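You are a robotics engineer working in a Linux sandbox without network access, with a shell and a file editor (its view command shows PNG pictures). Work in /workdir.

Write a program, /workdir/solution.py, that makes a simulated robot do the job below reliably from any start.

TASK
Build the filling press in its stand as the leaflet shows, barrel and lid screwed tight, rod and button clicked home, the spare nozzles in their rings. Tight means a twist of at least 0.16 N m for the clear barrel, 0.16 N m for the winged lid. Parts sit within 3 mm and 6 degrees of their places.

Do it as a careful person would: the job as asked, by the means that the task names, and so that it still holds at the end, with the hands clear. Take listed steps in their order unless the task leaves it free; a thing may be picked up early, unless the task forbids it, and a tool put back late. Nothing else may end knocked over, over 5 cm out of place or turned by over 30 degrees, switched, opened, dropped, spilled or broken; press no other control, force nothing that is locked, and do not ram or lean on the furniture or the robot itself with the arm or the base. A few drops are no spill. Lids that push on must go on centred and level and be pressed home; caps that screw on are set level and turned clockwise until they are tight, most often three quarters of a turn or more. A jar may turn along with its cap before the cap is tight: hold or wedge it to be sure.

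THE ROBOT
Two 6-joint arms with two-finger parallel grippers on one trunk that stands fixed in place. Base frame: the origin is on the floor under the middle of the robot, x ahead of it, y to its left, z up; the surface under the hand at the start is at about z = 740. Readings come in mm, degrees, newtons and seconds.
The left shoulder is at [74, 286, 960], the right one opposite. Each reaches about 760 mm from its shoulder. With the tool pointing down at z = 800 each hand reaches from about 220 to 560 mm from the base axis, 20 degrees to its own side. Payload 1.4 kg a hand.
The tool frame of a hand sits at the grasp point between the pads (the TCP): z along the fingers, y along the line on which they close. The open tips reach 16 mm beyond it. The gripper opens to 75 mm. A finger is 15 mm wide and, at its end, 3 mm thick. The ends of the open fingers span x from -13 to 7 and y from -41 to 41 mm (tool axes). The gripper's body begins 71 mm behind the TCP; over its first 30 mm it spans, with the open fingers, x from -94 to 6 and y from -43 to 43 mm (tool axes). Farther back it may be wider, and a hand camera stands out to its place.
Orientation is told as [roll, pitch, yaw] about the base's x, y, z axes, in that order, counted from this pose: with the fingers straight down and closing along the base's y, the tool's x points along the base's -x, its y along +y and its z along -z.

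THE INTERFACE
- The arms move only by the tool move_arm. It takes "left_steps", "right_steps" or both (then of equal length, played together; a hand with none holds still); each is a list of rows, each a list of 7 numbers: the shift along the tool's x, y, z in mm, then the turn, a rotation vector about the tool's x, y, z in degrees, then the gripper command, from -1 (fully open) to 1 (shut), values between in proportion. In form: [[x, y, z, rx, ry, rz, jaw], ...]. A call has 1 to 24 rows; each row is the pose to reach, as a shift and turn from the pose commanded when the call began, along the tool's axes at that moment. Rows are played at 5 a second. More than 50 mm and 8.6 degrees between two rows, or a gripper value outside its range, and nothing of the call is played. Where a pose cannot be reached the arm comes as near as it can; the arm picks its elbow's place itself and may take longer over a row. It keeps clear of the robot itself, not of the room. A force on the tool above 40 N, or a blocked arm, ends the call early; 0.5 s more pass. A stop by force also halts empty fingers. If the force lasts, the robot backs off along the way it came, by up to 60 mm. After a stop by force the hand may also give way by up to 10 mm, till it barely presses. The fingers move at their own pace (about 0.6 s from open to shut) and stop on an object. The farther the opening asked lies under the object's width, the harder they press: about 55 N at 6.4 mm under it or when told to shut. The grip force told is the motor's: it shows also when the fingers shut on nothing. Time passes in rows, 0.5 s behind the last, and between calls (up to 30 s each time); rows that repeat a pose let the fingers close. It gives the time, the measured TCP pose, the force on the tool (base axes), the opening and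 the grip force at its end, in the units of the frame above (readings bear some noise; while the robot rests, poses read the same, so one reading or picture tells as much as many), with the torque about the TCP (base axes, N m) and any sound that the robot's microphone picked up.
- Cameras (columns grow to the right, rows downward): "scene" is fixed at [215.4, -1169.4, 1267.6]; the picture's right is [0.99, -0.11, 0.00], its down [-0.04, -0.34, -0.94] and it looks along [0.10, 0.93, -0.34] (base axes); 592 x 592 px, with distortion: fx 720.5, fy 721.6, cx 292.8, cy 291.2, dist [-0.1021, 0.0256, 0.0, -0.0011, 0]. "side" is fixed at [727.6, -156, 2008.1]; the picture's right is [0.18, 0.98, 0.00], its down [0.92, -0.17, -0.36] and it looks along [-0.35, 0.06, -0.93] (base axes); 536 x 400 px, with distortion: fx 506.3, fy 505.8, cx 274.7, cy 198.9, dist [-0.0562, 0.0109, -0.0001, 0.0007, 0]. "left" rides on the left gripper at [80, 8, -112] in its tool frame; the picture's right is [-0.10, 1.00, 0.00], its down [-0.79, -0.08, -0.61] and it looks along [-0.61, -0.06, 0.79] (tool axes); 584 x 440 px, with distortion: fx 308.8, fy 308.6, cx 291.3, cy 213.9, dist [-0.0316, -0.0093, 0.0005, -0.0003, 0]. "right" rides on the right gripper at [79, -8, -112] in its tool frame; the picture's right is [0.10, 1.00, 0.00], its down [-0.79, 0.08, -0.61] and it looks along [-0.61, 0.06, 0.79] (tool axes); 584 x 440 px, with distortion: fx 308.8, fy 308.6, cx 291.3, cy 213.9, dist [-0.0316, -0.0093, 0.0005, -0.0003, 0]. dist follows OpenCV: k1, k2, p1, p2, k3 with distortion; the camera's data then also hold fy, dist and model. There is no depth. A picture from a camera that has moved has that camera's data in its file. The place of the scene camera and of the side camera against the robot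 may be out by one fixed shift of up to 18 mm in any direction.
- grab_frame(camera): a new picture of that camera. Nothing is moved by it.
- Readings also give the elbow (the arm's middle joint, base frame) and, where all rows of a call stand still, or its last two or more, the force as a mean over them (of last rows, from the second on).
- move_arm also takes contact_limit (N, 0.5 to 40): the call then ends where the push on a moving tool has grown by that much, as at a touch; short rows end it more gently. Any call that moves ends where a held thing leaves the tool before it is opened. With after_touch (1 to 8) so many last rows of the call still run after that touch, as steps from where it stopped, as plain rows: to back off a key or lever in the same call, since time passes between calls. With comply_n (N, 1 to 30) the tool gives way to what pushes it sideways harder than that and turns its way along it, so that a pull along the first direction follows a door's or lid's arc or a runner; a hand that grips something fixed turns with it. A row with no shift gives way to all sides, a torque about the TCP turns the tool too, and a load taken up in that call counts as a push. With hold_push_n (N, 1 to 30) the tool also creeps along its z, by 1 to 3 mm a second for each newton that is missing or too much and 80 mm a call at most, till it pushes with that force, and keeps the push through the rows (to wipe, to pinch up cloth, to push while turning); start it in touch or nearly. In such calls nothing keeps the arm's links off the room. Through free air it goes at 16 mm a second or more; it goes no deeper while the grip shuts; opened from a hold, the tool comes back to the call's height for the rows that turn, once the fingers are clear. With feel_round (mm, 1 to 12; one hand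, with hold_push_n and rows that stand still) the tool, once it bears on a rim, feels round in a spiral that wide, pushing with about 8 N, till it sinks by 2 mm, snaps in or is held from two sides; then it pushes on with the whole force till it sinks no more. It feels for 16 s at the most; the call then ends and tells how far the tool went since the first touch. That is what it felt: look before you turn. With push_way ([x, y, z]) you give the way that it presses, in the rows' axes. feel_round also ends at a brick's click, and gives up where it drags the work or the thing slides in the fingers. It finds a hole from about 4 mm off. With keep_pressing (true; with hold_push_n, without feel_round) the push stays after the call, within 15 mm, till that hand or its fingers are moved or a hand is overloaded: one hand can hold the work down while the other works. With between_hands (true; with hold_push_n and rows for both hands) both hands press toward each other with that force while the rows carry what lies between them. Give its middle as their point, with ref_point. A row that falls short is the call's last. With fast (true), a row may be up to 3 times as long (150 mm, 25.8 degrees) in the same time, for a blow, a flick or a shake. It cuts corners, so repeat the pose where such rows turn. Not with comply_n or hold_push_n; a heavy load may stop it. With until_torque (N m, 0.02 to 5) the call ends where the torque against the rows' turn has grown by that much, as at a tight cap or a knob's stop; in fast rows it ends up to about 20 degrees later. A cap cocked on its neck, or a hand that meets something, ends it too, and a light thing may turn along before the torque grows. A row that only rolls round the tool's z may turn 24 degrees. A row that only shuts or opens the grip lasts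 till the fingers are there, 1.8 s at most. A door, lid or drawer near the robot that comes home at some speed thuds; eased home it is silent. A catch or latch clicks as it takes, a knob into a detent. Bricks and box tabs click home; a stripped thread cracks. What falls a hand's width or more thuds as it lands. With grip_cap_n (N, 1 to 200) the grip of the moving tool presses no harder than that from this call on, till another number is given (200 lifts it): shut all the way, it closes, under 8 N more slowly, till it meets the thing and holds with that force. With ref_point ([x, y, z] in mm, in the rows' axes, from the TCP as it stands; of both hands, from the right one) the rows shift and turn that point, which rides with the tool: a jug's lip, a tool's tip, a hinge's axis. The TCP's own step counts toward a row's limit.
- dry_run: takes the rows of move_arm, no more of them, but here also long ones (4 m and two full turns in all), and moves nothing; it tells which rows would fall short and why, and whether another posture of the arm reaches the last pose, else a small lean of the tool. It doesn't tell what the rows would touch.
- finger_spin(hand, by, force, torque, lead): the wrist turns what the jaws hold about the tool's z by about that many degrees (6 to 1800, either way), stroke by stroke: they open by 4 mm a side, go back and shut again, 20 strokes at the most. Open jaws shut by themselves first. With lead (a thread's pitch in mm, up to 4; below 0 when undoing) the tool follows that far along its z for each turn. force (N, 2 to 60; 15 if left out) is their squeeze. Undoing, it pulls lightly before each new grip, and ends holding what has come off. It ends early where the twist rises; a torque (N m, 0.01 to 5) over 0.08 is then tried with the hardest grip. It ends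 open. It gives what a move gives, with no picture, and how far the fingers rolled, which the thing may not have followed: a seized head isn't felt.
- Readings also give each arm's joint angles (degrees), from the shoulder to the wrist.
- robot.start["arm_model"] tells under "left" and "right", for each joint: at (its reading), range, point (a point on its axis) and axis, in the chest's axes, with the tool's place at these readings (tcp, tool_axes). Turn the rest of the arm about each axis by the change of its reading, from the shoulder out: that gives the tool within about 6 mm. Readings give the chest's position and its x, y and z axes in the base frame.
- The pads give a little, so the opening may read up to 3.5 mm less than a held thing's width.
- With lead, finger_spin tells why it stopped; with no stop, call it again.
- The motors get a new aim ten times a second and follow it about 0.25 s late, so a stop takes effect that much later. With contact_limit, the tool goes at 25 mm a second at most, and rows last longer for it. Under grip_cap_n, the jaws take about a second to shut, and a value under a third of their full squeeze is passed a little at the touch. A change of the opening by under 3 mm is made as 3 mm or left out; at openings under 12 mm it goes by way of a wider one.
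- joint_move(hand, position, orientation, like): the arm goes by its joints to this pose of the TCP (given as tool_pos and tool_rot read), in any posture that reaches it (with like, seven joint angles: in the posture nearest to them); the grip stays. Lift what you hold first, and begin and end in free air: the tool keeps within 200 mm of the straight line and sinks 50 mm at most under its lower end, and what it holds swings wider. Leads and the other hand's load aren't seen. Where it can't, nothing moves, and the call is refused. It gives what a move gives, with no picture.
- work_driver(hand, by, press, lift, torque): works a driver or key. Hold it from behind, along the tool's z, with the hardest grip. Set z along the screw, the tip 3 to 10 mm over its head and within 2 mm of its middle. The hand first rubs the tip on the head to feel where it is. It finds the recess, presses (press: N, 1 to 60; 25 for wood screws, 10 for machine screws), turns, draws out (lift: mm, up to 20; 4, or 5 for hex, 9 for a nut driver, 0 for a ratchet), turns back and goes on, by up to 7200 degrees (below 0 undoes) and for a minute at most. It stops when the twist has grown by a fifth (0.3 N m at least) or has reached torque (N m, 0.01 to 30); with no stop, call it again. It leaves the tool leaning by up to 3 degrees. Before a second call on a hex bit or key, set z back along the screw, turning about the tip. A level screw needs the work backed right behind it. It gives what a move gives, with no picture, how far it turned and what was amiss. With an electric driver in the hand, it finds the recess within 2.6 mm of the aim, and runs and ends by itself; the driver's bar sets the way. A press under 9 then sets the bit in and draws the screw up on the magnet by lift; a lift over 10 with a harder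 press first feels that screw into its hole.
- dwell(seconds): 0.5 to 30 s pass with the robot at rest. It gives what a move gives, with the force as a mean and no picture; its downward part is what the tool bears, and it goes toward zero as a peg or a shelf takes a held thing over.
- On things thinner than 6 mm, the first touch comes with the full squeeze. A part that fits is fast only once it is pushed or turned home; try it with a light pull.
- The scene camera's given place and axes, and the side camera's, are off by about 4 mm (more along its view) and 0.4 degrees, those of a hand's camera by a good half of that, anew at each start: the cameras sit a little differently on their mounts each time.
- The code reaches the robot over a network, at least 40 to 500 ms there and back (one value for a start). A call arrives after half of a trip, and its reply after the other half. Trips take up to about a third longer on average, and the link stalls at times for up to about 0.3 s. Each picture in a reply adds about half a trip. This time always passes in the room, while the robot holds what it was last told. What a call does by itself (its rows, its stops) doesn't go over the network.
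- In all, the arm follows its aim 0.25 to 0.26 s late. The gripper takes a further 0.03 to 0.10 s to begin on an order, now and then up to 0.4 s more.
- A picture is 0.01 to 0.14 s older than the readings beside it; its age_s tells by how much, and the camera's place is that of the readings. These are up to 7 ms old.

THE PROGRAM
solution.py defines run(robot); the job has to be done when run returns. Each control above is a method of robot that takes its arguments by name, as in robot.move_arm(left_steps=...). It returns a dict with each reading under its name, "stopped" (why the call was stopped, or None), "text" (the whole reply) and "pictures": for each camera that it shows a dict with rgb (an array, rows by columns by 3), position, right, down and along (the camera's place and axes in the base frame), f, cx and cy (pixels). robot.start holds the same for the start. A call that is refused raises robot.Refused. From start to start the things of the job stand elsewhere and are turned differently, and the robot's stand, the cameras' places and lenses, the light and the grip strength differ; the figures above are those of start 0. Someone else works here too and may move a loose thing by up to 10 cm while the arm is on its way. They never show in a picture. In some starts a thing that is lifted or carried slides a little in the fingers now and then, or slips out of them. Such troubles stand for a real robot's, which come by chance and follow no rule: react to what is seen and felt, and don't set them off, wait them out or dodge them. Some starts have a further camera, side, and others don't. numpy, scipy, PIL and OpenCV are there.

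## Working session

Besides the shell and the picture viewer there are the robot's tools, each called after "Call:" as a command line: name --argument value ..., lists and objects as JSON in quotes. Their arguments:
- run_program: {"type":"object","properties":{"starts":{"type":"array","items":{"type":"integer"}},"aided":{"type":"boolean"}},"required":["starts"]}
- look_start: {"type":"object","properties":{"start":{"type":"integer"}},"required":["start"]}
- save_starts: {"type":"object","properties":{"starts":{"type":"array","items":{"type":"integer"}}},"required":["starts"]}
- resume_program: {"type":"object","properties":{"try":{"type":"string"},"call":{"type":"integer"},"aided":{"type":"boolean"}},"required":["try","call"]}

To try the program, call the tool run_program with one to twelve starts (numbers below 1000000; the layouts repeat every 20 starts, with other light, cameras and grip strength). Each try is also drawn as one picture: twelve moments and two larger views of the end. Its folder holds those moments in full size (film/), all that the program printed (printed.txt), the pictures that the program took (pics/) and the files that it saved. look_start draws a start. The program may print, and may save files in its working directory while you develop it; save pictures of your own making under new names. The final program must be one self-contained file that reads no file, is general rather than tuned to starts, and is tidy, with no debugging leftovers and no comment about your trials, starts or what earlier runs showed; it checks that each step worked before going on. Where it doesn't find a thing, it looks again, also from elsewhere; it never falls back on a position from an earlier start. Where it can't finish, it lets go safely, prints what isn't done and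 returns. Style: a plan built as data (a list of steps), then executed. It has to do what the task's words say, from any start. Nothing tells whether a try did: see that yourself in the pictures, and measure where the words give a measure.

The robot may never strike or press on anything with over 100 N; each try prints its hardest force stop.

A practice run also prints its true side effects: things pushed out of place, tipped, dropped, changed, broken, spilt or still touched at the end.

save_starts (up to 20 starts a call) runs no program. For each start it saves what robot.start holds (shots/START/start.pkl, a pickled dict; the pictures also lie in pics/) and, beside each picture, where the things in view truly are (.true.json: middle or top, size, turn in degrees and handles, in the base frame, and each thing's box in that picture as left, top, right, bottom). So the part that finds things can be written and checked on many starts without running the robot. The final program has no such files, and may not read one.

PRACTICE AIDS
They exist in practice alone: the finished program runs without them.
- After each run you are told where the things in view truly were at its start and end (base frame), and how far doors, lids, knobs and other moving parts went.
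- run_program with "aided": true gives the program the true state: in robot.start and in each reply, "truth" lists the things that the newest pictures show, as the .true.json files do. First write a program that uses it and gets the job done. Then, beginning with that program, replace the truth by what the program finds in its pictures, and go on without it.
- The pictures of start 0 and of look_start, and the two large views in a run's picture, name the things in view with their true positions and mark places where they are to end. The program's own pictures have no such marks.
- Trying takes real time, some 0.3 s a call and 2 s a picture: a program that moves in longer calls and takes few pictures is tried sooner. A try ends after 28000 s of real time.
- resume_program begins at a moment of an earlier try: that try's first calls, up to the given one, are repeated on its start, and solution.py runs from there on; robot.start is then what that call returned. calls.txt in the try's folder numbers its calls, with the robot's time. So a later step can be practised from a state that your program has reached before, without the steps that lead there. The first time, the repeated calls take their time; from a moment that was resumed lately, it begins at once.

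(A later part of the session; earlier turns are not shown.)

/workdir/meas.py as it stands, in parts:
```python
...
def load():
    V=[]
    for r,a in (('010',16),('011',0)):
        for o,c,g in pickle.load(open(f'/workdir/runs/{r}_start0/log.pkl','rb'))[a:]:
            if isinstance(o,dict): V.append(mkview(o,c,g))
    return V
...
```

```bash
cd /workdir && cat src/b_shapes.py src/c_views.py
```

```text
# ---------------------------------------------------------------- shapes and their edges

EDGE_SPACING = 1.5


def line_points(a, b, spacing=EDGE_SPACING):
    """Points along a line, each with the line's direction."""
    count = max(1, int(length(b - a) / spacing))
    points = a + (b - a) * ((np.arange(count) + 0.5) / count)[:, None]
    return np.c_[points, np.tile(unit(b - a), (count, 1))]


def circle_points(radius, height, x=0.0):
    a = np.linspace(0, 2 * np.pi, max(12, int(2 * np.pi * radius / EDGE_SPACING)), endpoint=False) + 0.01
    return np.c_[x + radius * np.cos(a), radius * np.sin(a), np.full(len(a), height), -np.sin(a), np.cos(a), 0 * a]


class Lathe:
    """A solid turned about an upright axis; its profile of (radius, height) runs anticlockwise."""
    CELL = 0.1

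    def __init__(self, profile, x=0.0):
        self.profile, self.centre = np.array(profile, float), X * x
        self.low = self.profile[:, 1].min() - 1
        cells = (self.profile - [0, self.low]) / self.CELL
        self.section = np.zeros(np.ceil(cells.max(0))[::-1].astype(int) + 10, np.uint8)
        cv2.fillPoly(self.section, [np.round(cells * 16).astype(np.int32)], 1, shift=4)
        self.corners = np.array([turn_z(a) @ [r * 1.02, 0, h] for r, h in self.profile for a in range(0, 360, 30)]) + self.centre

    def contains(self, p):
        r = np.hypot(p[..., 0] - self.centre[0], p[..., 1]) / self.CELL + 0.5
        h = (p[..., 2] - self.low) / self.CELL + 0.5
        rows, columns = self.section.shape
        return self.section[np.clip(h, 0, rows - 1).astype(int), np.minimum(r, columns - 1).astype(int)] > 0

    def edges(self):
        return np.concatenate([circle_points(r, h, self.centre[0]) for r, h in self.profile if r > 0])

    def outline(self, eye):
        """The lines along which the rising walls turn away from the eye, each with its outward normal."""
        eye, lines = eye - self.centre, []
        for (r0, h0), (r1, h1) in zip(self.profile, np.roll(self.profile, -1, 0)):
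            if h1 - h0 < 1 or min(r0, r1) <= 0:
                continue
            slope = (r1 - r0) / (h1 - h0)
            cosine = (r0 + slope * (eye[2] - h0)) / max(length(eye[:2]), 1e-6)
            if abs(cosine) < 1:
                for sign in (-1, 1):
                    out = turn_z(bearing(eye) + sign * np.degrees(np.arccos(cosine)))[:, 0]
                    line = line_points(self.centre + out * r0 + Z * h0, self.centre + out * r1 + Z * h1)
                    lines.append(np.c_[line, np.tile(out, (len(line), 1))])
        return lines


class Tube(Lathe):
    """A clear tube, whose bore shows at the end that is nearer to the eye."""

    def __init__(self, radius, bore, height):
        super().__init__([(0, 0), (radius, 0), (radius, height), (0, height)])
        self.bore, self.height = bore, height

    def outline(self, eye):
        rim = circle_points(self.bore, self.height * (eye[2] > self.height / 2))
        return [*super().outline(eye), np.c_[rim, np.zeros((len(rim), 3))]]


class Hull:
    """A convex solid."""

    def __init__(self, corners):
        self.corners = np.array(corners, float)
        self.hull = ConvexHull(self.corners)
        self.planes = np.unique(self.hull.equations.round(5), axis=0)

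    def contains(self, p):
        return self.distance(p) < 0

    def distance(self, p):
        return (p @ self.planes[:, :3].T + self.planes[:, 3]).max(-1)

    def edges(self):
        hull, lines = self.hull, []
        for i, neighbours in enumerate(hull.neighbors):
            for k, j in enumerate(neighbours):
                if j > i and hull.equations[i, :3] @ hull.equations[j, :3] < 0.99:
                    lines.append(line_points(*self.corners[np.delete(hull.simplices[i], k)]))
        return np.concatenate(lines)

    def outline(self, eye):
        return []


def prism(outline, low, high):
    return Hull([(x, y, z) for x, y in outline for z in (low, high)])


def box(xs, ys, zs):
    return Hull(list(itertools.product(xs, ys, zs)))


def hexagon(across, x=0.0):
    """Two of its flats face along x."""
    return [turn_z(30 + 60 * k)[:2, 0] * across / np.sqrt(3) + [x, 0] for k in range(6)]


def cylinder(radius, low, high, x=0.0):
    return Lathe([(0, low), (radius, low), (radius, high), (0, high)], x)


class Shape:
    """Solids less holes, with painted marks; it tells which of its edges an eye can see."""
    SIGHT_STEPS = np.r_[0.4, np.arange(1, 16, 1.0), np.arange(16, 60, 2.0), np.arange(60, 130, 4.0)]

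    def __init__(self, solids, holes=(), marks=(), clear=False):
        self.solids, self.holes, self.clear = solids, holes, clear
        edges = np.concatenate([s.edges() for s in (*solids, *holes)])
        across = unit(np.cross(edges[:, 3:], [0.37, 0.61, 0.7]))
        angles = np.radians(np.arange(7, 360, 15.0))[:, None, None]
        around = np.cos(angles) * across + np.sin(angles) * np.cross(edges[:, 3:], across)
        inside = self.contains(edges[:, :3] + 0.7 * around)
        share = inside.mean(0)
        outward = -unit((around * inside[..., None]).sum(0))
        sharp = (share > 0.1) & (share < 0.9) & (abs(share - 0.5) > 0.08)
        painted = [np.c_[mark, np.tile(Z, (len(mark), 1))] for mark in marks]
        self.edges = np.concatenate([np.c_[edges, outward][sharp], *painted])
        self.corners = np.concatenate([solid.corners for solid in solids])
        self.low, self.high = self.edges[:, :3].min(0), self.edges[:, :3].max(0)
        self.centre, self.radius = (self.low + self.high) / 2, length(self.high - self.low) / 2

    def contains(self, p):
        inside = np.any([s.contains(p) for s in self.solids], 0)
        return inside & ~np.any([h.contains(p) for h in self.holes], 0) if self.holes else inside

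    def hides(self, points, eye):
        """Which of the points, given in this shape's frame, it covers from the eye."""
        hidden = np.zeros(len(points), bool)
        way = unit(eye - points)
        with np.errstate(divide="ignore", invalid="ignore"):
            a, b = (self.low - 1 - points) / way, (self.high + 1 - points) / way
        enter, leave = np.maximum(np.minimum(a, b).max(1), 0), np.maximum(a, b).min(1)
        crossing = np.nonzero(leave > enter)[0]
        if len(crossing):
            steps = self.SIGHT_STEPS[self.SIGHT_STEPS < (leave - enter)[crossing].max() + 4]
            samples = points[crossing, None] + way[crossing, None] * (enter[crossing, None] + steps)[..., None]
            hidden[crossing] = self.contains(samples).any(1)
        return hidden

    def visible_edges(self, pose, eye, blockers=()):
        """Rows of point and direction, in this shape's frame; blockers are pairs of shape and pose."""
        own_eye = pose.inverse(eye)
        edges = np.concatenate([self.edges] + [line for s in self.solids for line in s.outline(own_eye)])
        lifted = edges[:, :3] + 0.25 * edges[:, 6:]
        shown = ~self.hides(lifted, own_eye) | self.clear
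        for shape, place in blockers:
            shown[shown] = ~shape.hides((place.inverse * pose)(lifted[shown]), place.inverse(eye))
        return edges[shown, :6]


class Group:
    """Shapes that are fixed to one another, as pairs of shape and pose; none of them outweighs the others in a fit."""
    MOST_EDGES = 400

    def __init__(self, members):
        self.members, self.centre = members, np.mean([place(shape.centre) for shape, place in members], 0)

    def visible_edges(self, pose, eye, blockers=()):
        rows = []
        for shape, place in self.members:
            others = [(s, pose * p) for s, p in self.members if p is not place]
            edges = shape.visible_edges(pose * place, eye, [*blockers, *others])
            edges = edges[::len(edges) // self.MOST_EDGES + 1]
            rows.append(np.c_[place(edges[:, :3]), edges[:, 3:] @ place.rot.T])
        return np.concatenate(rows)


# ---------------------------------------------------------------- pictures and fitting shapes to them

class View:
    """A hand camera's picture with the readings beside it; blockers are the shapes known to stand in its way."""

    def __init__(self, picture, side, q, camera, blockers):
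        self.side, self.q, self.camera, self.blockers = side, q, camera, blockers
        self.jitter = np.zeros(6)  # what the joints were off in this picture alone
        self.rgb = np.ascontiguousarray(picture["rgb"])
        self.size = np.array(self.rgb.shape[1::-1])
        self.focal = np.array([picture["f"], picture.get("fy", picture["f"])], float)
        self.middle = np.array([picture["cx"], picture["cy"]], float)
        self.lens = np.array(picture.get("dist", np.zeros(5)), float)
        self.tone = cv2.GaussianBlur(self.rgb.astype(np.float32), (0, 0), 0.7)
        gx, gy = (cv2.Sobel(self.tone, cv2.CV_32F, *d, scale=1 / 8) for d in ((1, 0), (0, 1)))
        xx, yy, xy = (gx * gx).sum(2), (gy * gy).sum(2), (gx * gy).sum(2)
        light = cv2.GaussianBlur(self.tone.mean(2), (0, 0), 4) + 60
        self.grain = light * max(float(np.percentile(np.sqrt(xx + yy) / light, 35)), 0.003)
        self.lines = cv2.GaussianBlur(np.dstack([xx - yy, 2 * xy]) / (xx + yy + (4 * self.grain) ** 2)[..., None], (0, 0), 0.8)

    def move_to(self, camera):
        """Takes a better estimate of where the camera was."""
        self.blockers = [(shape, camera * self.camera.inverse * pose) for shape, pose in self.blockers]
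        self.camera = camera

    def forget_picture(self):
        self.rgb = self.tone = self.grain = self.lines = None

    def uncovered(self):
        """A mask of the pixels that the hand does not cover."""
        mask = np.ones(self.rgb.shape[:2], np.uint8)
        for shape, pose in self.blockers:
            for solid in shape.solids:
                cv2.fillConvexPoly(mask, cv2.convexHull(self.project(pose(solid.corners)).astype(np.int32)), 0)
        mask[int(self.size[1] * 0.7):] = 0
        return cv2.erode(mask, np.ones((13, 13)))

    def project(self, points):
        """Pixels of points in the base frame; those behind the camera land far outside the picture."""
        p = self.camera.inverse(points)
        depth = np.maximum(p[..., 2], 1e-3)
        x, y = p[..., 0] / depth, p[..., 1] / depth
        k1, k2, p1, p2, k3 = self.lens
        r2 = np.minimum(x * x + y * y, 2.0)
        gain = 1 + r2 * (k1 + r2 * (k2 + r2 * k3))
        xc, yc = np.clip(x, -2, 2), np.clip(y, -2, 2)
        bent = np.stack([x * gain + 2 * p1 * xc * yc + p2 * (r2 + 2 * xc * xc),
                         y * gain + 2 * p2 * xc * yc + p1 * (r2 + 2 * yc * yc)], -1)
        return np.clip(bent * self.focal + self.middle, -1e4, 1e4)

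    def straightened(self, pixels):
        """Pixels as the slopes of their rays in the camera's frame."""
        matrix = np.array([[self.focal[0], 0, self.middle[0]], [0, self.focal[1], self.middle[1]], [0, 0, 1]])
        return cv2.undistortPoints(np.array(pixels, float).reshape(-1, 1, 2), matrix, self.lens).reshape(-1, 2)

    def rays(self, pixels):
        slopes = self.straightened(pixels)
        return unit(np.c_[slopes, np.ones(len(slopes))]) @ self.camera.rot.T

    def shows(self, pixels, border=2):
        return ((pixels >= border) & (pixels <= self.size - 1 - border)).all(-1)

    def sample(self, image, pixels):
        """Values of the image at an array of pixels (rows by columns by 2)."""
        return cv2.remap(image, pixels.astype(np.float32), None, cv2.INTER_LINEAR, borderMode=cv2.BORDER_REPLICATE)

    def trace(self, edges, pose):
        """Where edges lie in the picture, and their normals there."""
        pixels = self.project(pose(edges[:, :3]))
        along = unit(self.project(pose(edges[:, :3] + 0.2 * edges[:, 3:])) - pixels)
        return pixels, along[:, ::-1] * [1, -1]

    def contrast(self, pixels, normals, offsets):
        """How sharply the colour changes along each normal at each offset, in units of the grain."""
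        points = pixels[:, None] + normals[:, None] * offsets[None, :, None]
        across, along = 0.75 * normals[:, None], normals[:, None, ::-1] * [1, -1]
        change = sum(self.sample(self.tone, points + across + k * along) -
                     self.sample(self.tone, points - across + k * along) for k in (-1.2, 0, 1.2))
        return np.linalg.norm(change, axis=2) / (4.5 * self.sample(self.grain, pixels[:, None]))

    def nearest_edges(self, pixels, normals, reach):
        """The offset of the likeliest edge along each normal, and a weight that is 0 where there is none."""
        offsets = np.arange(-np.ceil(reach) - 1, np.ceil(reach) + 1.01, 0.5)
        strength = self.contrast(pixels, normals, offsets)
        left, mid, right = strength[:, :-2], strength[:, 1:-1], strength[:, 2:]
        merit = np.where((mid >= left) & (mid > right) & (mid > 1.8), mid / (mid + 6), 0)
        best = (merit * np.exp(-(offsets[1:-1] / reach) ** 2)).argmax(1)
        rows = np.arange(len(best))
        a, b, c = left[rows, best], mid[rows, best], right[rows, best]
        offset = offsets[1:-1][best] + 0.25 * np.clip((c - a) / np.maximum(2 * b - a - c, 1e-6), -1, 1)
        return offset, np.minimum(merit[rows, best] * 2, 1)


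@dataclass
class Fit:
    pose: Pose
    match: float = 0.0       # share of the visible edges that were found in the pictures
    count: int = 0           # number of visible edge points
    information: np.ndarray = None  # inverse covariance of the pose, from the pictures alone


def shown_edges(shape, pose, view, blockers=()):
    edges = shape.visible_edges(pose, view.camera.pos, [*(b for b in view.blockers if b[0] is not shape), *blockers])
    return edges[view.shows(view.project(pose(edges[:, :3])), 3)]


def shift_scores(shape, pose, view, shifts, blockers=(), most=200):
    """For each shift of the shape, how well its edges line up with those of the picture (up to 1)."""
    edges = shown_edges(shape, pose, view, blockers)
    if len(edges) < 8:
        return np.zeros(len(shifts))
    edges = edges[np.linspace(0, len(edges) - 1, min(most, len(edges))).astype(int)]
    nx, ny = view.trace(edges, pose)[1].T
    lines = view.sample(view.lines, view.project(pose(edges[:, :3]) + shifts[:, None]))
    return (lines[..., 0] * (nx * nx - ny * ny) + lines[..., 1] * 2 * nx * ny).mean(1)


def grid(radius, step):
    """Points of a level square grid within the radius."""
    steps = np.arange(-np.floor(radius / step), np.floor(radius / step) + 1) * step
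    points = np.stack(np.meshgrid(steps, steps, [0]), -1).reshape(-1, 3)
    return points[np.linalg.norm(points, axis=1) <= radius + step / 2]


def fit_shape(shape, pose, views, leeway, axes=np.eye(3), blockers=(), reach=4.0):
    """Moves the shape onto the edges in the views.

    leeway tells how far it may lie from the pose along and about the given axes.
    """
    prior, frame = pose, block_diag(axes, axes)
    stiffness = frame @ np.diag(1 / np.square(leeway)) @ frame.T
    fit, shown = Fit(pose), []
    for k, radius in enumerate(np.r_[np.geomspace(reach, 1.5, 5), 1.5, 1.5]):
        if k in (0, 3):
            shown = [(view, shown_edges(shape, pose, view, blockers)) for view in views]
            shown = [(view, edges) for view, edges in shown if len(edges) >= 8]
        if not shown:
            return Fit(pose)
        normal, slope, found = stiffness.copy(), stiffness @ pose.step_to(prior), []
        for view, edges in shown:
            pixels, normals = view.trace(edges, pose)
            offset, weight = view.nearest_edges(pixels, normals, radius)
            found.append((weight > 0) & (abs(offset) < 1.0))
            points = pose(edges[:, :3])
            pull = np.stack([((view.project(points + 0.1 * axis) - pixels) * normals).sum(1) * 10 for axis in (X, Y, Z)], 1)
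            rows = np.c_[pull, np.radians(np.cross(points - pose.pos, pull))]
            weight = weight / (1 + (offset / (0.4 * radius)) ** 2) / max(1.0, len(edges) / 200)
            normal += rows.T @ (rows * weight[:, None])
            slope += rows.T @ (offset * weight)
        pose = pose.moved(np.linalg.solve(normal, slope))
        found = np.concatenate(found)
        fit = Fit(pose, float(found.mean()), len(found), normal - stiffness)
    return fit


def search_shape(shape, poses, view, leeway, axes=np.eye(3), blockers=()):
    """Slides each of the poses across the picture by up to three times the leeway, and fits the one that lines up best."""
    spread = axes @ np.diag(np.square(leeway[:3])) @ axes.T
    edges = shown_edges(shape, poses[len(poses) // 2], view, blockers)
    sight = poses[len(poses) // 2](edges[:, :3].mean(0) if len(edges) else shape.centre) - view.camera.pos
    across = np.linalg.svd(sight[None])[2][1:]
    slides = grid(3 * max(leeway[:3]), 1.2 * length(sight) / view.focal[0])[:, :2]
    shifts = slides @ np.linalg.solve(across @ spread @ across.T, across @ spread)
    unlikely = (shifts @ np.linalg.inv(spread) * shifts).sum(1) / 9
    shifts, unlikely = shifts[unlikely <= 1], unlikely[unlikely <= 1]
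    best, score = poses[0], -np.inf
    for pose in poses:
        scores = shift_scores(shape, pose, view, shifts, blockers) - 0.06 * unlikely
        if scores.max() > score:
            best, score = pose.shifted(shifts[scores.argmax()]), scores.max()
    return fit_shape(shape, best, [view], leeway, axes, blockers, reach=2.5)
```

```bash
cd /workdir && cat src/e_calibration.py src/h_find.py
```

```text
# ---------------------------------------------------------------- where the arms truly are

def features(view):
    """Rays (as slopes) and descriptors of the distinct points that the gripper does not cover."""
    sift = cv2.SIFT_create(1200, contrastThreshold=0.02, enable_precise_upscale=True)
    points, codes = sift.detectAndCompute(cv2.cvtColor(view.rgb, cv2.COLOR_RGB2GRAY), view.uncovered())
    if len(points) < 10:
        return np.zeros((0, 2)), np.zeros((0, 128))
    return view.straightened([p.pt for p in points]), np.sqrt(codes / codes.sum(1, keepdims=True))


def matching_features(first, second, first_features, second_features):
    """Pairs of feature numbers that show the same point in both views."""
    (slopes1, codes1), (slopes2, codes2) = first_features, second_features
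    if min(len(codes1), len(codes2)) == 0:
        return []
    apart = np.sqrt(np.maximum(2 - 2 * codes1 @ codes2.T, 0))
    nearest = apart.argmin(1)
    clear = apart.min(1) < 0.75 * np.partition(apart, 1, axis=1)[:, 1]
    a = np.nonzero(clear & (apart.argmin(0)[nearest] == np.arange(len(nearest))))[0]
    b = nearest[a]
    rays1, rays2 = (unit(np.c_[s, np.ones(len(s))]) @ v.camera.rot.T for s, v in ((slopes1[a], first), (slopes2[b], second)))
    plausible = abs((unit(np.cross(rays1, first.camera.pos - second.camera.pos)) * rays2).sum(1)) < 0.25
    a, b = a[plausible], b[plausible]
    if len(a) < 12:
        return []
    agree = cv2.findEssentialMat(slopes1[a], slopes2[b], np.eye(3), cv2.USAC_MAGSAC, 0.999, 1 / first.focal[0])[1]
    if agree is None or agree.sum() < 12:
        return []
    return list(zip(a[agree.ravel() > 0], b[agree.ravel() > 0]))


def feature_tracks(views):
    """Points seen in three views or more: for each sighting the view's number, the point's and the ray's slopes."""
    found = [features(view) for view in views]
    owner = np.concatenate([np.full(len(f[0]), i) for i, f in enumerate(found)])
    starts = np.searchsorted(owner, np.arange(len(views)))
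    links = np.array([(starts[i] + a, starts[j] + b) for i, j in itertools.combinations(range(len(views)), 2)
                      for a, b in matching_features(views[i], views[j], found[i], found[j])], int).reshape(-1, 2)
    track = connected_components(coo_matrix((np.ones(len(links)), links.T), (len(owner),) * 2), directed=False)[1]
    sizes = np.bincount(track)
    different = np.bincount(np.unique(np.c_[track, owner], axis=0)[:, 0])
    kept = ((sizes >= 3) & (sizes == different))[track]
    return owner[kept], np.unique(track[kept], return_inverse=True)[1], np.concatenate([f[0] for f in found])[kept]


def summed(values, index, count):
    total = np.zeros((count, *values.shape[1:]))
    np.add.at(total, index, values)
    return total


@dataclass
class Landmark:
    """A thing at rest on the table, and how it was seen: view, pose in the camera's frame, information."""
    pose: Pose
    sightings: list


class Calibration:
    """For each arm: six joint offsets, the sag of four joints per N m, the camera's shift and turn on its mount."""
    USUAL = np.r_[np.zeros(6), 0.045, 0.04, 0.45, 0.85, np.zeros(6)]
    LEEWAY = np.r_[1, 1, 1, 3, 3, 3, 0.03, 0.06, 0.2, 0.4, 2.5, 2.5, 2.5, 0.25, 0.25, 0.25]
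    JITTER = 0.08
    ON_TABLE = np.array([50, 50, 0.4, 0.2, 0.2, 20])

    def __init__(self, start):
        self.mounts, self.landmarks = {}, []
        for side in SIDES:
            picture = start["pictures"][side]
            axes = Rotation.from_matrix(np.array([picture["right"], picture["down"], picture["along"]]).T).as_matrix()
            self.mounts[side] = read_pose(start, side).inverse * Pose(picture["position"], axes)
        self.values = self.prior = np.tile(self.USUAL, 2)
        self.information = np.diag(np.tile(self.LEEWAY, 2) ** -2)

    def span(self, side):
        first = list(SIDES).index(side) * len(self.USUAL)
        return slice(first, first + len(self.USUAL))

    def sag(self, side):
        return np.r_[0, self.values[self.span(side)][6:10], 0]

    def joint_error(self, side, q):
        return self.values[self.span(side)][:6] + self.sag(side) * weight_torques(side, q)

    def tool(self, side, q):
        return forward(side, q + self.joint_error(side, q))

    def mount(self, side):
        return self.mounts[side].moved(self.values[self.span(side)][10:])

    def reading_for(self, side, tool):
        """The joint readings at which the tool truly has this pose."""
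        q = true = inverse(side, tool)
        for _ in range(3):
            q = true - self.joint_error(side, q)
        return q

    def camera(self, side, q, jitter=0.0):
        """The camera's pose and how it changes with the joints and with the calibration's values."""
        tool, points, axes = arm_chain(side, q + self.joint_error(side, q) + jitter)
        camera = tool * self.mount(side)
        by_joint = np.r_[np.radians(np.cross(axes, camera.pos - points)).T, axes.T]
        by_value = np.zeros((6, len(self.values)))
        by_value[:, self.span(side)] = np.c_[by_joint, (by_joint * weight_torques(side, q))[:, 1:5], block_diag(tool.rot, tool.rot)]
        return camera, by_joint, by_value

    def update(self, views):
        for view in views:
            view.move_to(self.camera(view.side, view.q, view.jitter)[0])

    def adjust_to_pictures(self, views):
        """Bundle adjustment on points that several views share. Gives those of the points that are well fixed."""
        seen_in, point, slopes = feature_tracks(views)
        if len(point) == 0:
            return np.zeros((0, 3))
        count, points_count, size, focal = len(views), point.max() + 1, len(self.values), views[0].focal[0]
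        jitter, points = np.zeros((count, 6)), None
        stiffness = block_diag(self.information, np.eye(6 * count) / self.JITTER ** 2)
        for tolerance in np.r_[np.geomspace(40, 0.6, 11), 0.6, 0.6]:
            cameras, by_joint, by_value = zip(*[self.camera(v.side, v.q, j) for v, j in zip(views, jitter)])
            eyes, axes = np.array([c.pos for c in cameras])[seen_in], np.array([c.rot for c in cameras])[seen_in]
            if points is None or tolerance > 5:
                rays = unit(np.einsum("nij,nj->ni", axes, np.c_[slopes, np.ones(len(slopes))]))
                across = np.eye(3) - rays[:, :, None] * rays[:, None] * 0.9999
                pulls = np.einsum("nij,nj->ni", across, eyes + 500 * rays)
                points = np.linalg.solve(summed(across, point, points_count), summed(pulls, point, points_count)[..., None])[..., 0]
            sight = points[point] - eyes
            local = np.einsum("nji,nj->ni", axes, sight)
            depth = np.maximum(local[:, 2:], 80)
            miss = (local[:, :2] / depth - slopes) * focal
            error = np.linalg.norm(miss, axis=1)
            weight = (local[:, 2] > 80) / (0.4 * np.sqrt(1 + (error / tolerance) ** 2))
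            lens = np.concatenate([np.broadcast_to(np.eye(2), (len(depth), 2, 2)), -(local[:, :2] / depth)[..., None]], 2)
            by_point = lens @ axes.transpose(0, 2, 1) * (focal * weight / depth[:, 0])[:, None, None]
            by_camera = np.concatenate([-by_point, np.radians(by_point @ cross_matrix(sight))], 2)
            miss = (miss * weight[:, None])[..., None]
            point_rows, camera_rows = by_point.transpose(0, 2, 1), by_camera.transpose(0, 2, 1)
            point_inverse = np.linalg.inv(summed(point_rows @ by_point, point, points_count) + 1e-5 * np.eye(3))
            point_slope = summed(point_rows @ miss, point, points_count)
            coupling = np.zeros((count, 6, points_count, 3))
            coupling[seen_in, :, point] = camera_rows @ by_point
            coupling = coupling.reshape(6 * count, points_count, 3)
            reduced = (coupling.transpose(1, 0, 2) @ point_inverse).transpose(1, 0, 2).reshape(6 * count, -1)
            coupling = coupling.reshape(6 * count, -1)
            normal = block_diag(*summed(camera_rows @ by_camera, seen_in, count)) - reduced @ coupling.T
            slope = summed(camera_rows @ miss, seen_in, count).ravel() - reduced @ point_slope.ravel()
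            chain = np.c_[np.concatenate(by_value), block_diag(*by_joint)]
            normal = chain.T @ normal @ chain + stiffness
            step = -np.linalg.solve(normal, chain.T @ slope + stiffness @ np.r_[self.values - self.prior, jitter.ravel()])
            self.values, jitter = self.values + step[:size], jitter + step[size:].reshape(-1, 6)
            points = points - (point_inverse @ (point_slope + (coupling.T @ (chain @ step)).reshape(-1, 3, 1)))[..., 0]
        self.prior, self.information = self.values, np.linalg.inv(np.linalg.inv(normal)[:size, :size])
        for view, own in zip(views, jitter):
            view.jitter = own
        self.update(views)
        agreeing = np.bincount(point, error < 1)
        return points[(agreeing >= 3) & (agreeing == np.bincount(point)) & (np.trace(point_inverse, axis1=1, axis2=2) < 6 ** 2)]

    def add_landmark(self, shape, rest, seen, views):
        """Notes how each of the views shows a thing that truly has the pose rest and seems to have the pose seen."""
        fits = [fit_shape(shape, seen, [view], (3, 3, 3, 0.5, 0.5, 2), reach=3) for view in views]
        sightings = [(view.side, view.q, view.camera.inverse * fit.pose, fit.information)
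                     for view, fit in zip(views, fits) if fit.match > 0.6 and fit.count > 40]
        self.landmarks.append(Landmark(rest, sightings))
        return self.landmarks[-1]

    def adjust_to_landmarks(self):
        size = len(self.values)
        poses = [mark.pose for mark in self.landmarks]
        stiffness = block_diag(self.information, *[np.diag(self.ON_TABLE ** -2.0)] * len(poses))
        for tolerance in (100, 30, 12, 12):
            away = np.concatenate([self.values - self.prior] + [m.pose.step_to(p) for m, p in zip(self.landmarks, poses)])
            normal, slope = stiffness.copy(), stiffness @ away
            for k, mark in enumerate(self.landmarks):
                for side, q, relative, information in mark.sightings:
                    camera, by_joint, by_value = self.camera(side, q)
                    seen, lever = camera * relative, np.eye(6)
                    lever[:3, 3:] = -np.radians(cross_matrix(seen.pos - camera.pos))
                    shaken, depth = lever @ by_joint * self.JITTER, np.r_[seen.pos - camera.pos, 0, 0, 0] * 0.004
                    noise = shaken @ shaken.T + np.outer(depth, depth) + np.diag([0.05, 0.05, 0.05, 0.1, 0.1, 0.1])
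                    weight = information @ np.linalg.inv(np.eye(6) + noise @ information)
                    miss = poses[k].step_to(seen)
                    weight /= 1 + miss @ weight @ miss / tolerance
                    rows = np.zeros((6, len(slope)))
                    rows[:, :size], rows[:, size + 6 * k:size + 6 * k + 6] = lever @ by_value, -np.eye(6)
                    normal += rows.T @ weight @ rows
                    slope += rows.T @ weight @ miss
            step = -np.linalg.solve(normal, slope)
            self.values = self.values + step[:size]
            poses = [pose.moved(own) for pose, own in zip(poses, step[size:].reshape(-1, 6))]
        for mark, pose in zip(self.landmarks, poses):
            shift = mark.pose.step_to(pose)
            mark.pose = mark.pose.moved(shift * [1, 1, 0, 0, 0, 1])


# ---------------------------------------------------------------- finding things on the table

class EdgeMap:
    """The edges of several views, laid on level planes over the table. A level edge shows sharply on the plane at its height."""
    CORNER, CELL, CELLS = np.array([140.0, -440.0, TABLE]), 2.0, (360, 480)
    LOWEST, LAYER, LAYERS = -18.0, 3.0, 45
    COARSE = 8

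    def __init__(self, views):
        rows, columns = (np.arange(n // self.COARSE) * self.COARSE + (self.COARSE - 1) / 2 for n in self.CELLS)
        plane = self.CORNER + self.CELL * (rows[:, None, None] * X + columns[:, None] * Y)
        images = [self.level_edges(view) for view in views]
        self.spectra = np.zeros((self.LAYERS, *self.CELLS), np.complex64)
        for k in range(self.LAYERS):
            total = np.zeros((*self.CELLS, 3), np.float32)
            for view, image in zip(views, images):
                nearness = np.clip((620 - np.linalg.norm(plane - view.camera.pos, axis=2)) / 200, 0, 1)
                coarse = np.dstack([view.project(plane + Z * (self.LOWEST + k * self.LAYER)), nearness]).astype(np.float32)
                fine = cv2.resize(coarse, self.CELLS[::-1])
                total += cv2.remap(image, np.ascontiguousarray(fine[..., :2]), None, cv2.INTER_LINEAR) * fine[..., 2:]
            self.spectra[k] = fft2((total[..., 0] + 1j * total[..., 1]) / (total[..., 2] + 0.5))

    @staticmethod
    def level_edges(view):
        """For each pixel the twofold heading that its edge would have if it were level, and whether the pixel counts."""
        lines = cv2.GaussianBlur(view.lines, (0, 0), 0.8)
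        strength, angle = np.hypot(lines[..., 0], lines[..., 1]), np.arctan2(lines[..., 1], lines[..., 0]) / 2
        x, y = np.meshgrid(*((np.arange(n) - c) / f for n, c, f in zip(view.size, view.middle, view.focal)))
        normals = np.dstack([np.cos(angle), np.sin(angle), -x * np.cos(angle) - y * np.sin(angle)]) @ view.camera.rot.T
        heading = 2 * np.arctan2(normals[..., 1], normals[..., 0])
        image = np.dstack([strength * np.cos(heading), strength * np.sin(heading), np.ones_like(x)])
        return (image * view.uncovered()[..., None]).astype(np.float32)

    def scores(self, shape, pose, lifts):
        """How well the shape's upper edges fit when it is moved to each cell, and lifted by each number of layers."""
        edges = shape.visible_edges(pose, Z * 5000)
        points, ways = pose(edges[:, :3]), edges[:, 3:] @ pose.rot.T
        level = abs(ways[:, 2]) < 0.6
        points, marks = points[level], -np.exp(2j * np.arctan2(ways[level, 1], ways[level, 0])) / level.sum()
        layers = np.round((points[:, 2] - TABLE - self.LOWEST) / self.LAYER).astype(int)
        cells = np.round(points[:, :2] / self.CELL).astype(int)
        total = np.zeros((len(lifts), *self.CELLS), np.complex64)
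        for layer in np.unique(layers[layers + max(lifts) < self.LAYERS]):
            pattern = np.zeros(self.CELLS, np.complex64)
            np.add.at(pattern, tuple(cells[layers == layer].T), marks[layers == layer])
            total += self.spectra[layer + np.array(lifts)] * fft2(pattern).conj()
        return ifft2(total).real

    def candidates(self, shape, poses, count, lifts):
        """The best places for a shape that rests in one of the poses, which are given over the origin."""
        best, which = np.full(self.CELLS, -1, np.float32), np.zeros(self.CELLS, int)
        for k, pose in enumerate(poses):
            for j, scores in enumerate(self.scores(shape, pose, lifts)):
                which[scores > best] = k * len(lifts) + j
                best = np.maximum(best, scores)
        peaks = np.argwhere(best == cv2.dilate(best, np.ones((11, 11))))
        found = []
        for cell in peaks[np.argsort(-best[tuple(peaks.T)])[:count]]:
            k, j = divmod(which[tuple(cell)], len(lifts))
            found.append(poses[k].shifted([*(self.CORNER[:2] + cell * self.CELL), lifts[j] * self.LAYER]))
        return found


def rest_poses(thing, lean):
    period = 360 if lean % 180 else thing.period
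    count = max(1, round(period * thing.shape.radius / 280))
    return [resting(thing.shape, yaw, lean) for yaw in np.arange(count) * period / count]


def best_views(point, views, count=10):
    """The nearest of the views in which the hand leaves the point in sight."""
    def shown(view):
        return view.shows(view.project(point), 10) and not any(
            shape.hides(pose.inverse(point[None]), pose.inverse(view.camera.pos))[0] for shape, pose in view.blockers)
    return sorted(filter(shown, views), key=lambda view: length(view.camera.pos - point))[:count]


def has_colour(thing, pose, views, blockers=()):
    if not thing.colour:
        return True
    seen = []
    for view in views:
        edges = shown_edges(thing.shape, pose, view, blockers)
        if len(edges) >= 8:
            mask = np.zeros(view.rgb.shape[:2], np.uint8)
            cv2.fillConvexPoly(mask, cv2.convexHull(view.project(pose(edges[:, :3])).astype(np.int32)), 1)
            pixels = view.tone[mask > 0] + 1
            seen.append(np.median(pixels / pixels.sum(1, keepdims=True), 0))
    return bool(seen) and length(np.median(seen, 0) - thing.colour) < 0.11


def table_brightness(point, radius, views):
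    """How bright the plane of the table mostly is round the point."""
    values = []
    for view in views:
        pixels = view.project(grid(radius, radius / 5) + [*point[:2], TABLE])
        columns, rows = pixels[view.shows(pixels)].astype(int).T
        values += list(view.tone[rows, columns].mean(1)[view.uncovered()[rows, columns] > 0])
    return np.median(values) if values else np.nan


def leaning_sheets(points):
    """The room behind each leaflet that the points show."""
    high, sheets = points[points[:, 2] > TABLE + 60], []
    groups = connected_components(distance_matrix(high, high) < 70)[1] if len(high) else []
    for group in np.nonzero(np.bincount(groups) >= 20)[0]:
        x, y, z = high[groups == group].T
        rows, weight = np.c_[np.ones(len(x)), y, z], np.ones(len(x))
        for _ in range(6):
            plane = np.linalg.lstsq(rows * weight[:, None], x * weight, rcond=None)[0]
            weight = 1 / np.hypot(1, (rows @ plane - x) / 3)
        sheets.append(Hull([(plane @ [1, side, height] + depth, side, height) for depth in (-5, 250)
                            for side in (y.min() - 30, y.max() + 30) for height in (TABLE - 60, z.max() + 40)]))
    return sheets
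```

View /workdir/runs/058_start36/film.png

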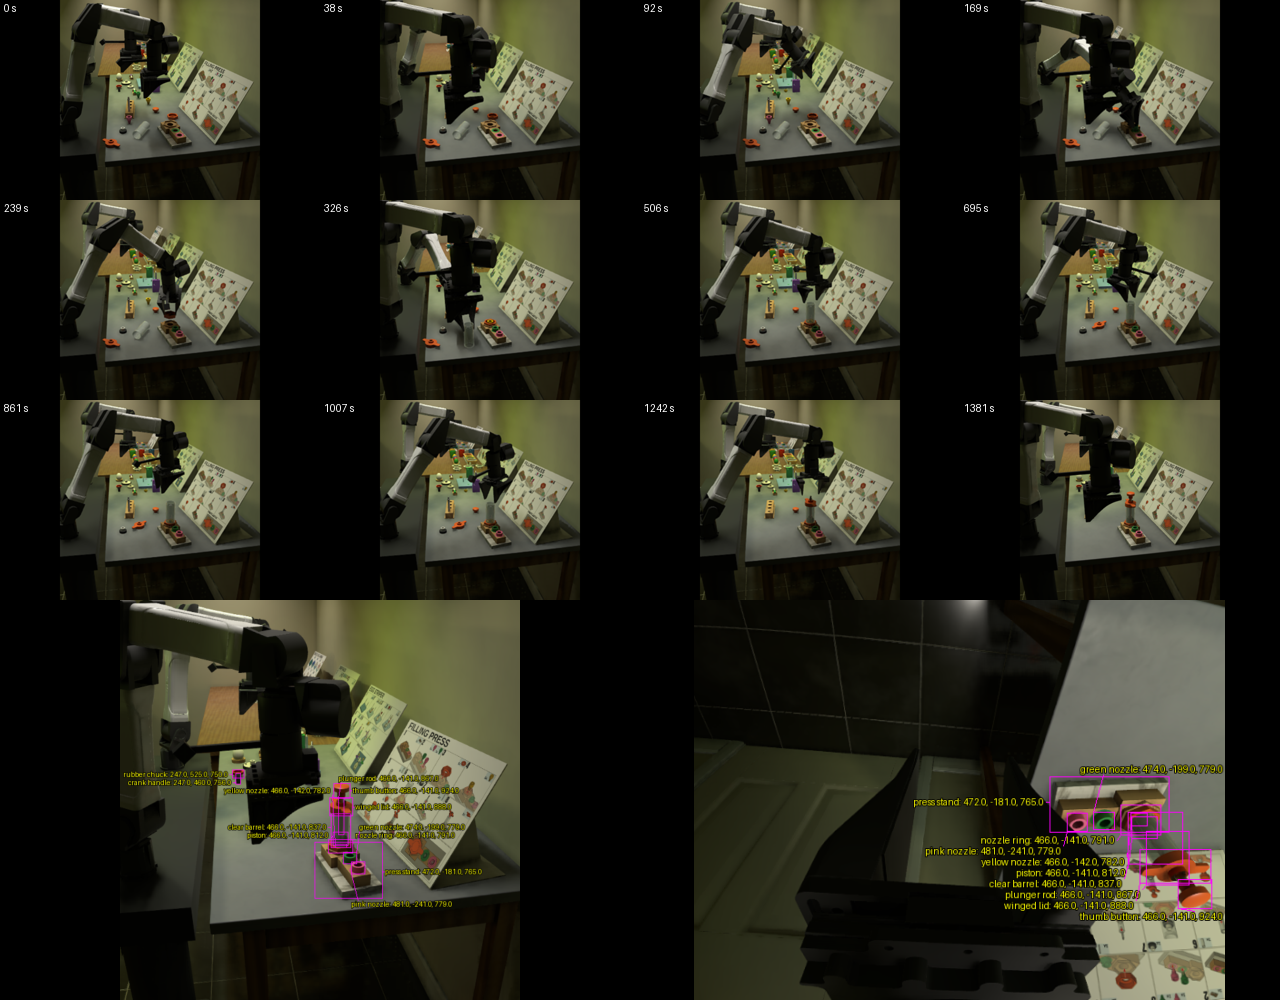

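```bash
cd /workdir && ls v | head -50; cat > t57.py <<'E'
import glob,json,cv2,numpy as np,os
# best picture of the leaflet per run, rectified by SIFT to a reference
runs=['058_start36','058_start84','058_start45','058_start55','058_start37','058_start38','058_start39']
out=[]
for k in range(20):
    f=f'shots/{k}/pics/000_scene.png'
    if not os.path.exists(f): print('no',k); continue
    j=json.load(open(f.replace('.png','.true.json'))); j=j.get('things',j) if isinstance(j,dict) else j
    print(k,[ (t['name']) for t in j if 'nozzle' in t['name'] or 'leaf' in t['name']])
E
python3 t57.py
```

```text
a.png
a.txt
b.png
b.txt
c.png
lay.png
leaf0.png
leaf12.png
leaf16.png
leaf4.png
leaf8.png
leafA.png
mask_left.png
mask_right.png
pts.png
s.png
s1.png
sv.png
0 ['nozzle ring', 'pink nozzle', 'yellow nozzle', 'green nozzle', 'leaflet']
1 ['nozzle ring', 'pink nozzle', 'yellow nozzle', 'green nozzle']
2 ['nozzle ring', 'pink nozzle', 'yellow nozzle', 'green nozzle']
3 ['nozzle ring', 'pink nozzle', 'yellow nozzle', 'green nozzle']
4 ['nozzle ring', 'pink nozzle', 'yellow nozzle', 'green nozzle']
5 ['nozzle ring', 'pink nozzle', 'yellow nozzle', 'green nozzle']
6 ['nozzle ring', 'pink nozzle', 'yellow nozzle', 'green nozzle']
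7 ['nozzle ring', 'pink nozzle', 'yellow nozzle', 'green nozzle']
8 ['nozzle ring', 'pink nozzle', 'yellow nozzle', 'green nozzle']
9 ['nozzle ring', 'pink nozzle', 'yellow nozzle', 'green nozzle']
10 ['nozzle ring', 'pink nozzle', 'yellow nozzle', 'green nozzle']
11 ['nozzle ring', 'pink nozzle', 'yellow nozzle', 'green nozzle']
12 ['nozzle ring', 'pink nozzle', 'yellow nozzle', 'green nozzle']
13 ['nozzle ring', 'pink nozzle', 'yellow nozzle', 'green nozzle']
14 ['nozzle ring', 'pink nozzle', 'yellow nozzle', 'green nozzle']
15 ['nozzle ring', 'pink nozzle', 'yellow nozzle', 'green nozzle']
16 ['nozzle ring', 'pink nozzle', 'yellow nozzle', 'green nozzle', 'leaflet']
17 ['nozzle ring', 'pink nozzle', 'yellow nozzle', 'green nozzle', 'leaflet']
18 ['nozzle ring', 'pink nozzle', 'yellow nozzle', 'green nozzle']
19 ['nozzle ring', 'pink nozzle', 'yellow nozzle', 'green nozzle', 'leaflet']
```

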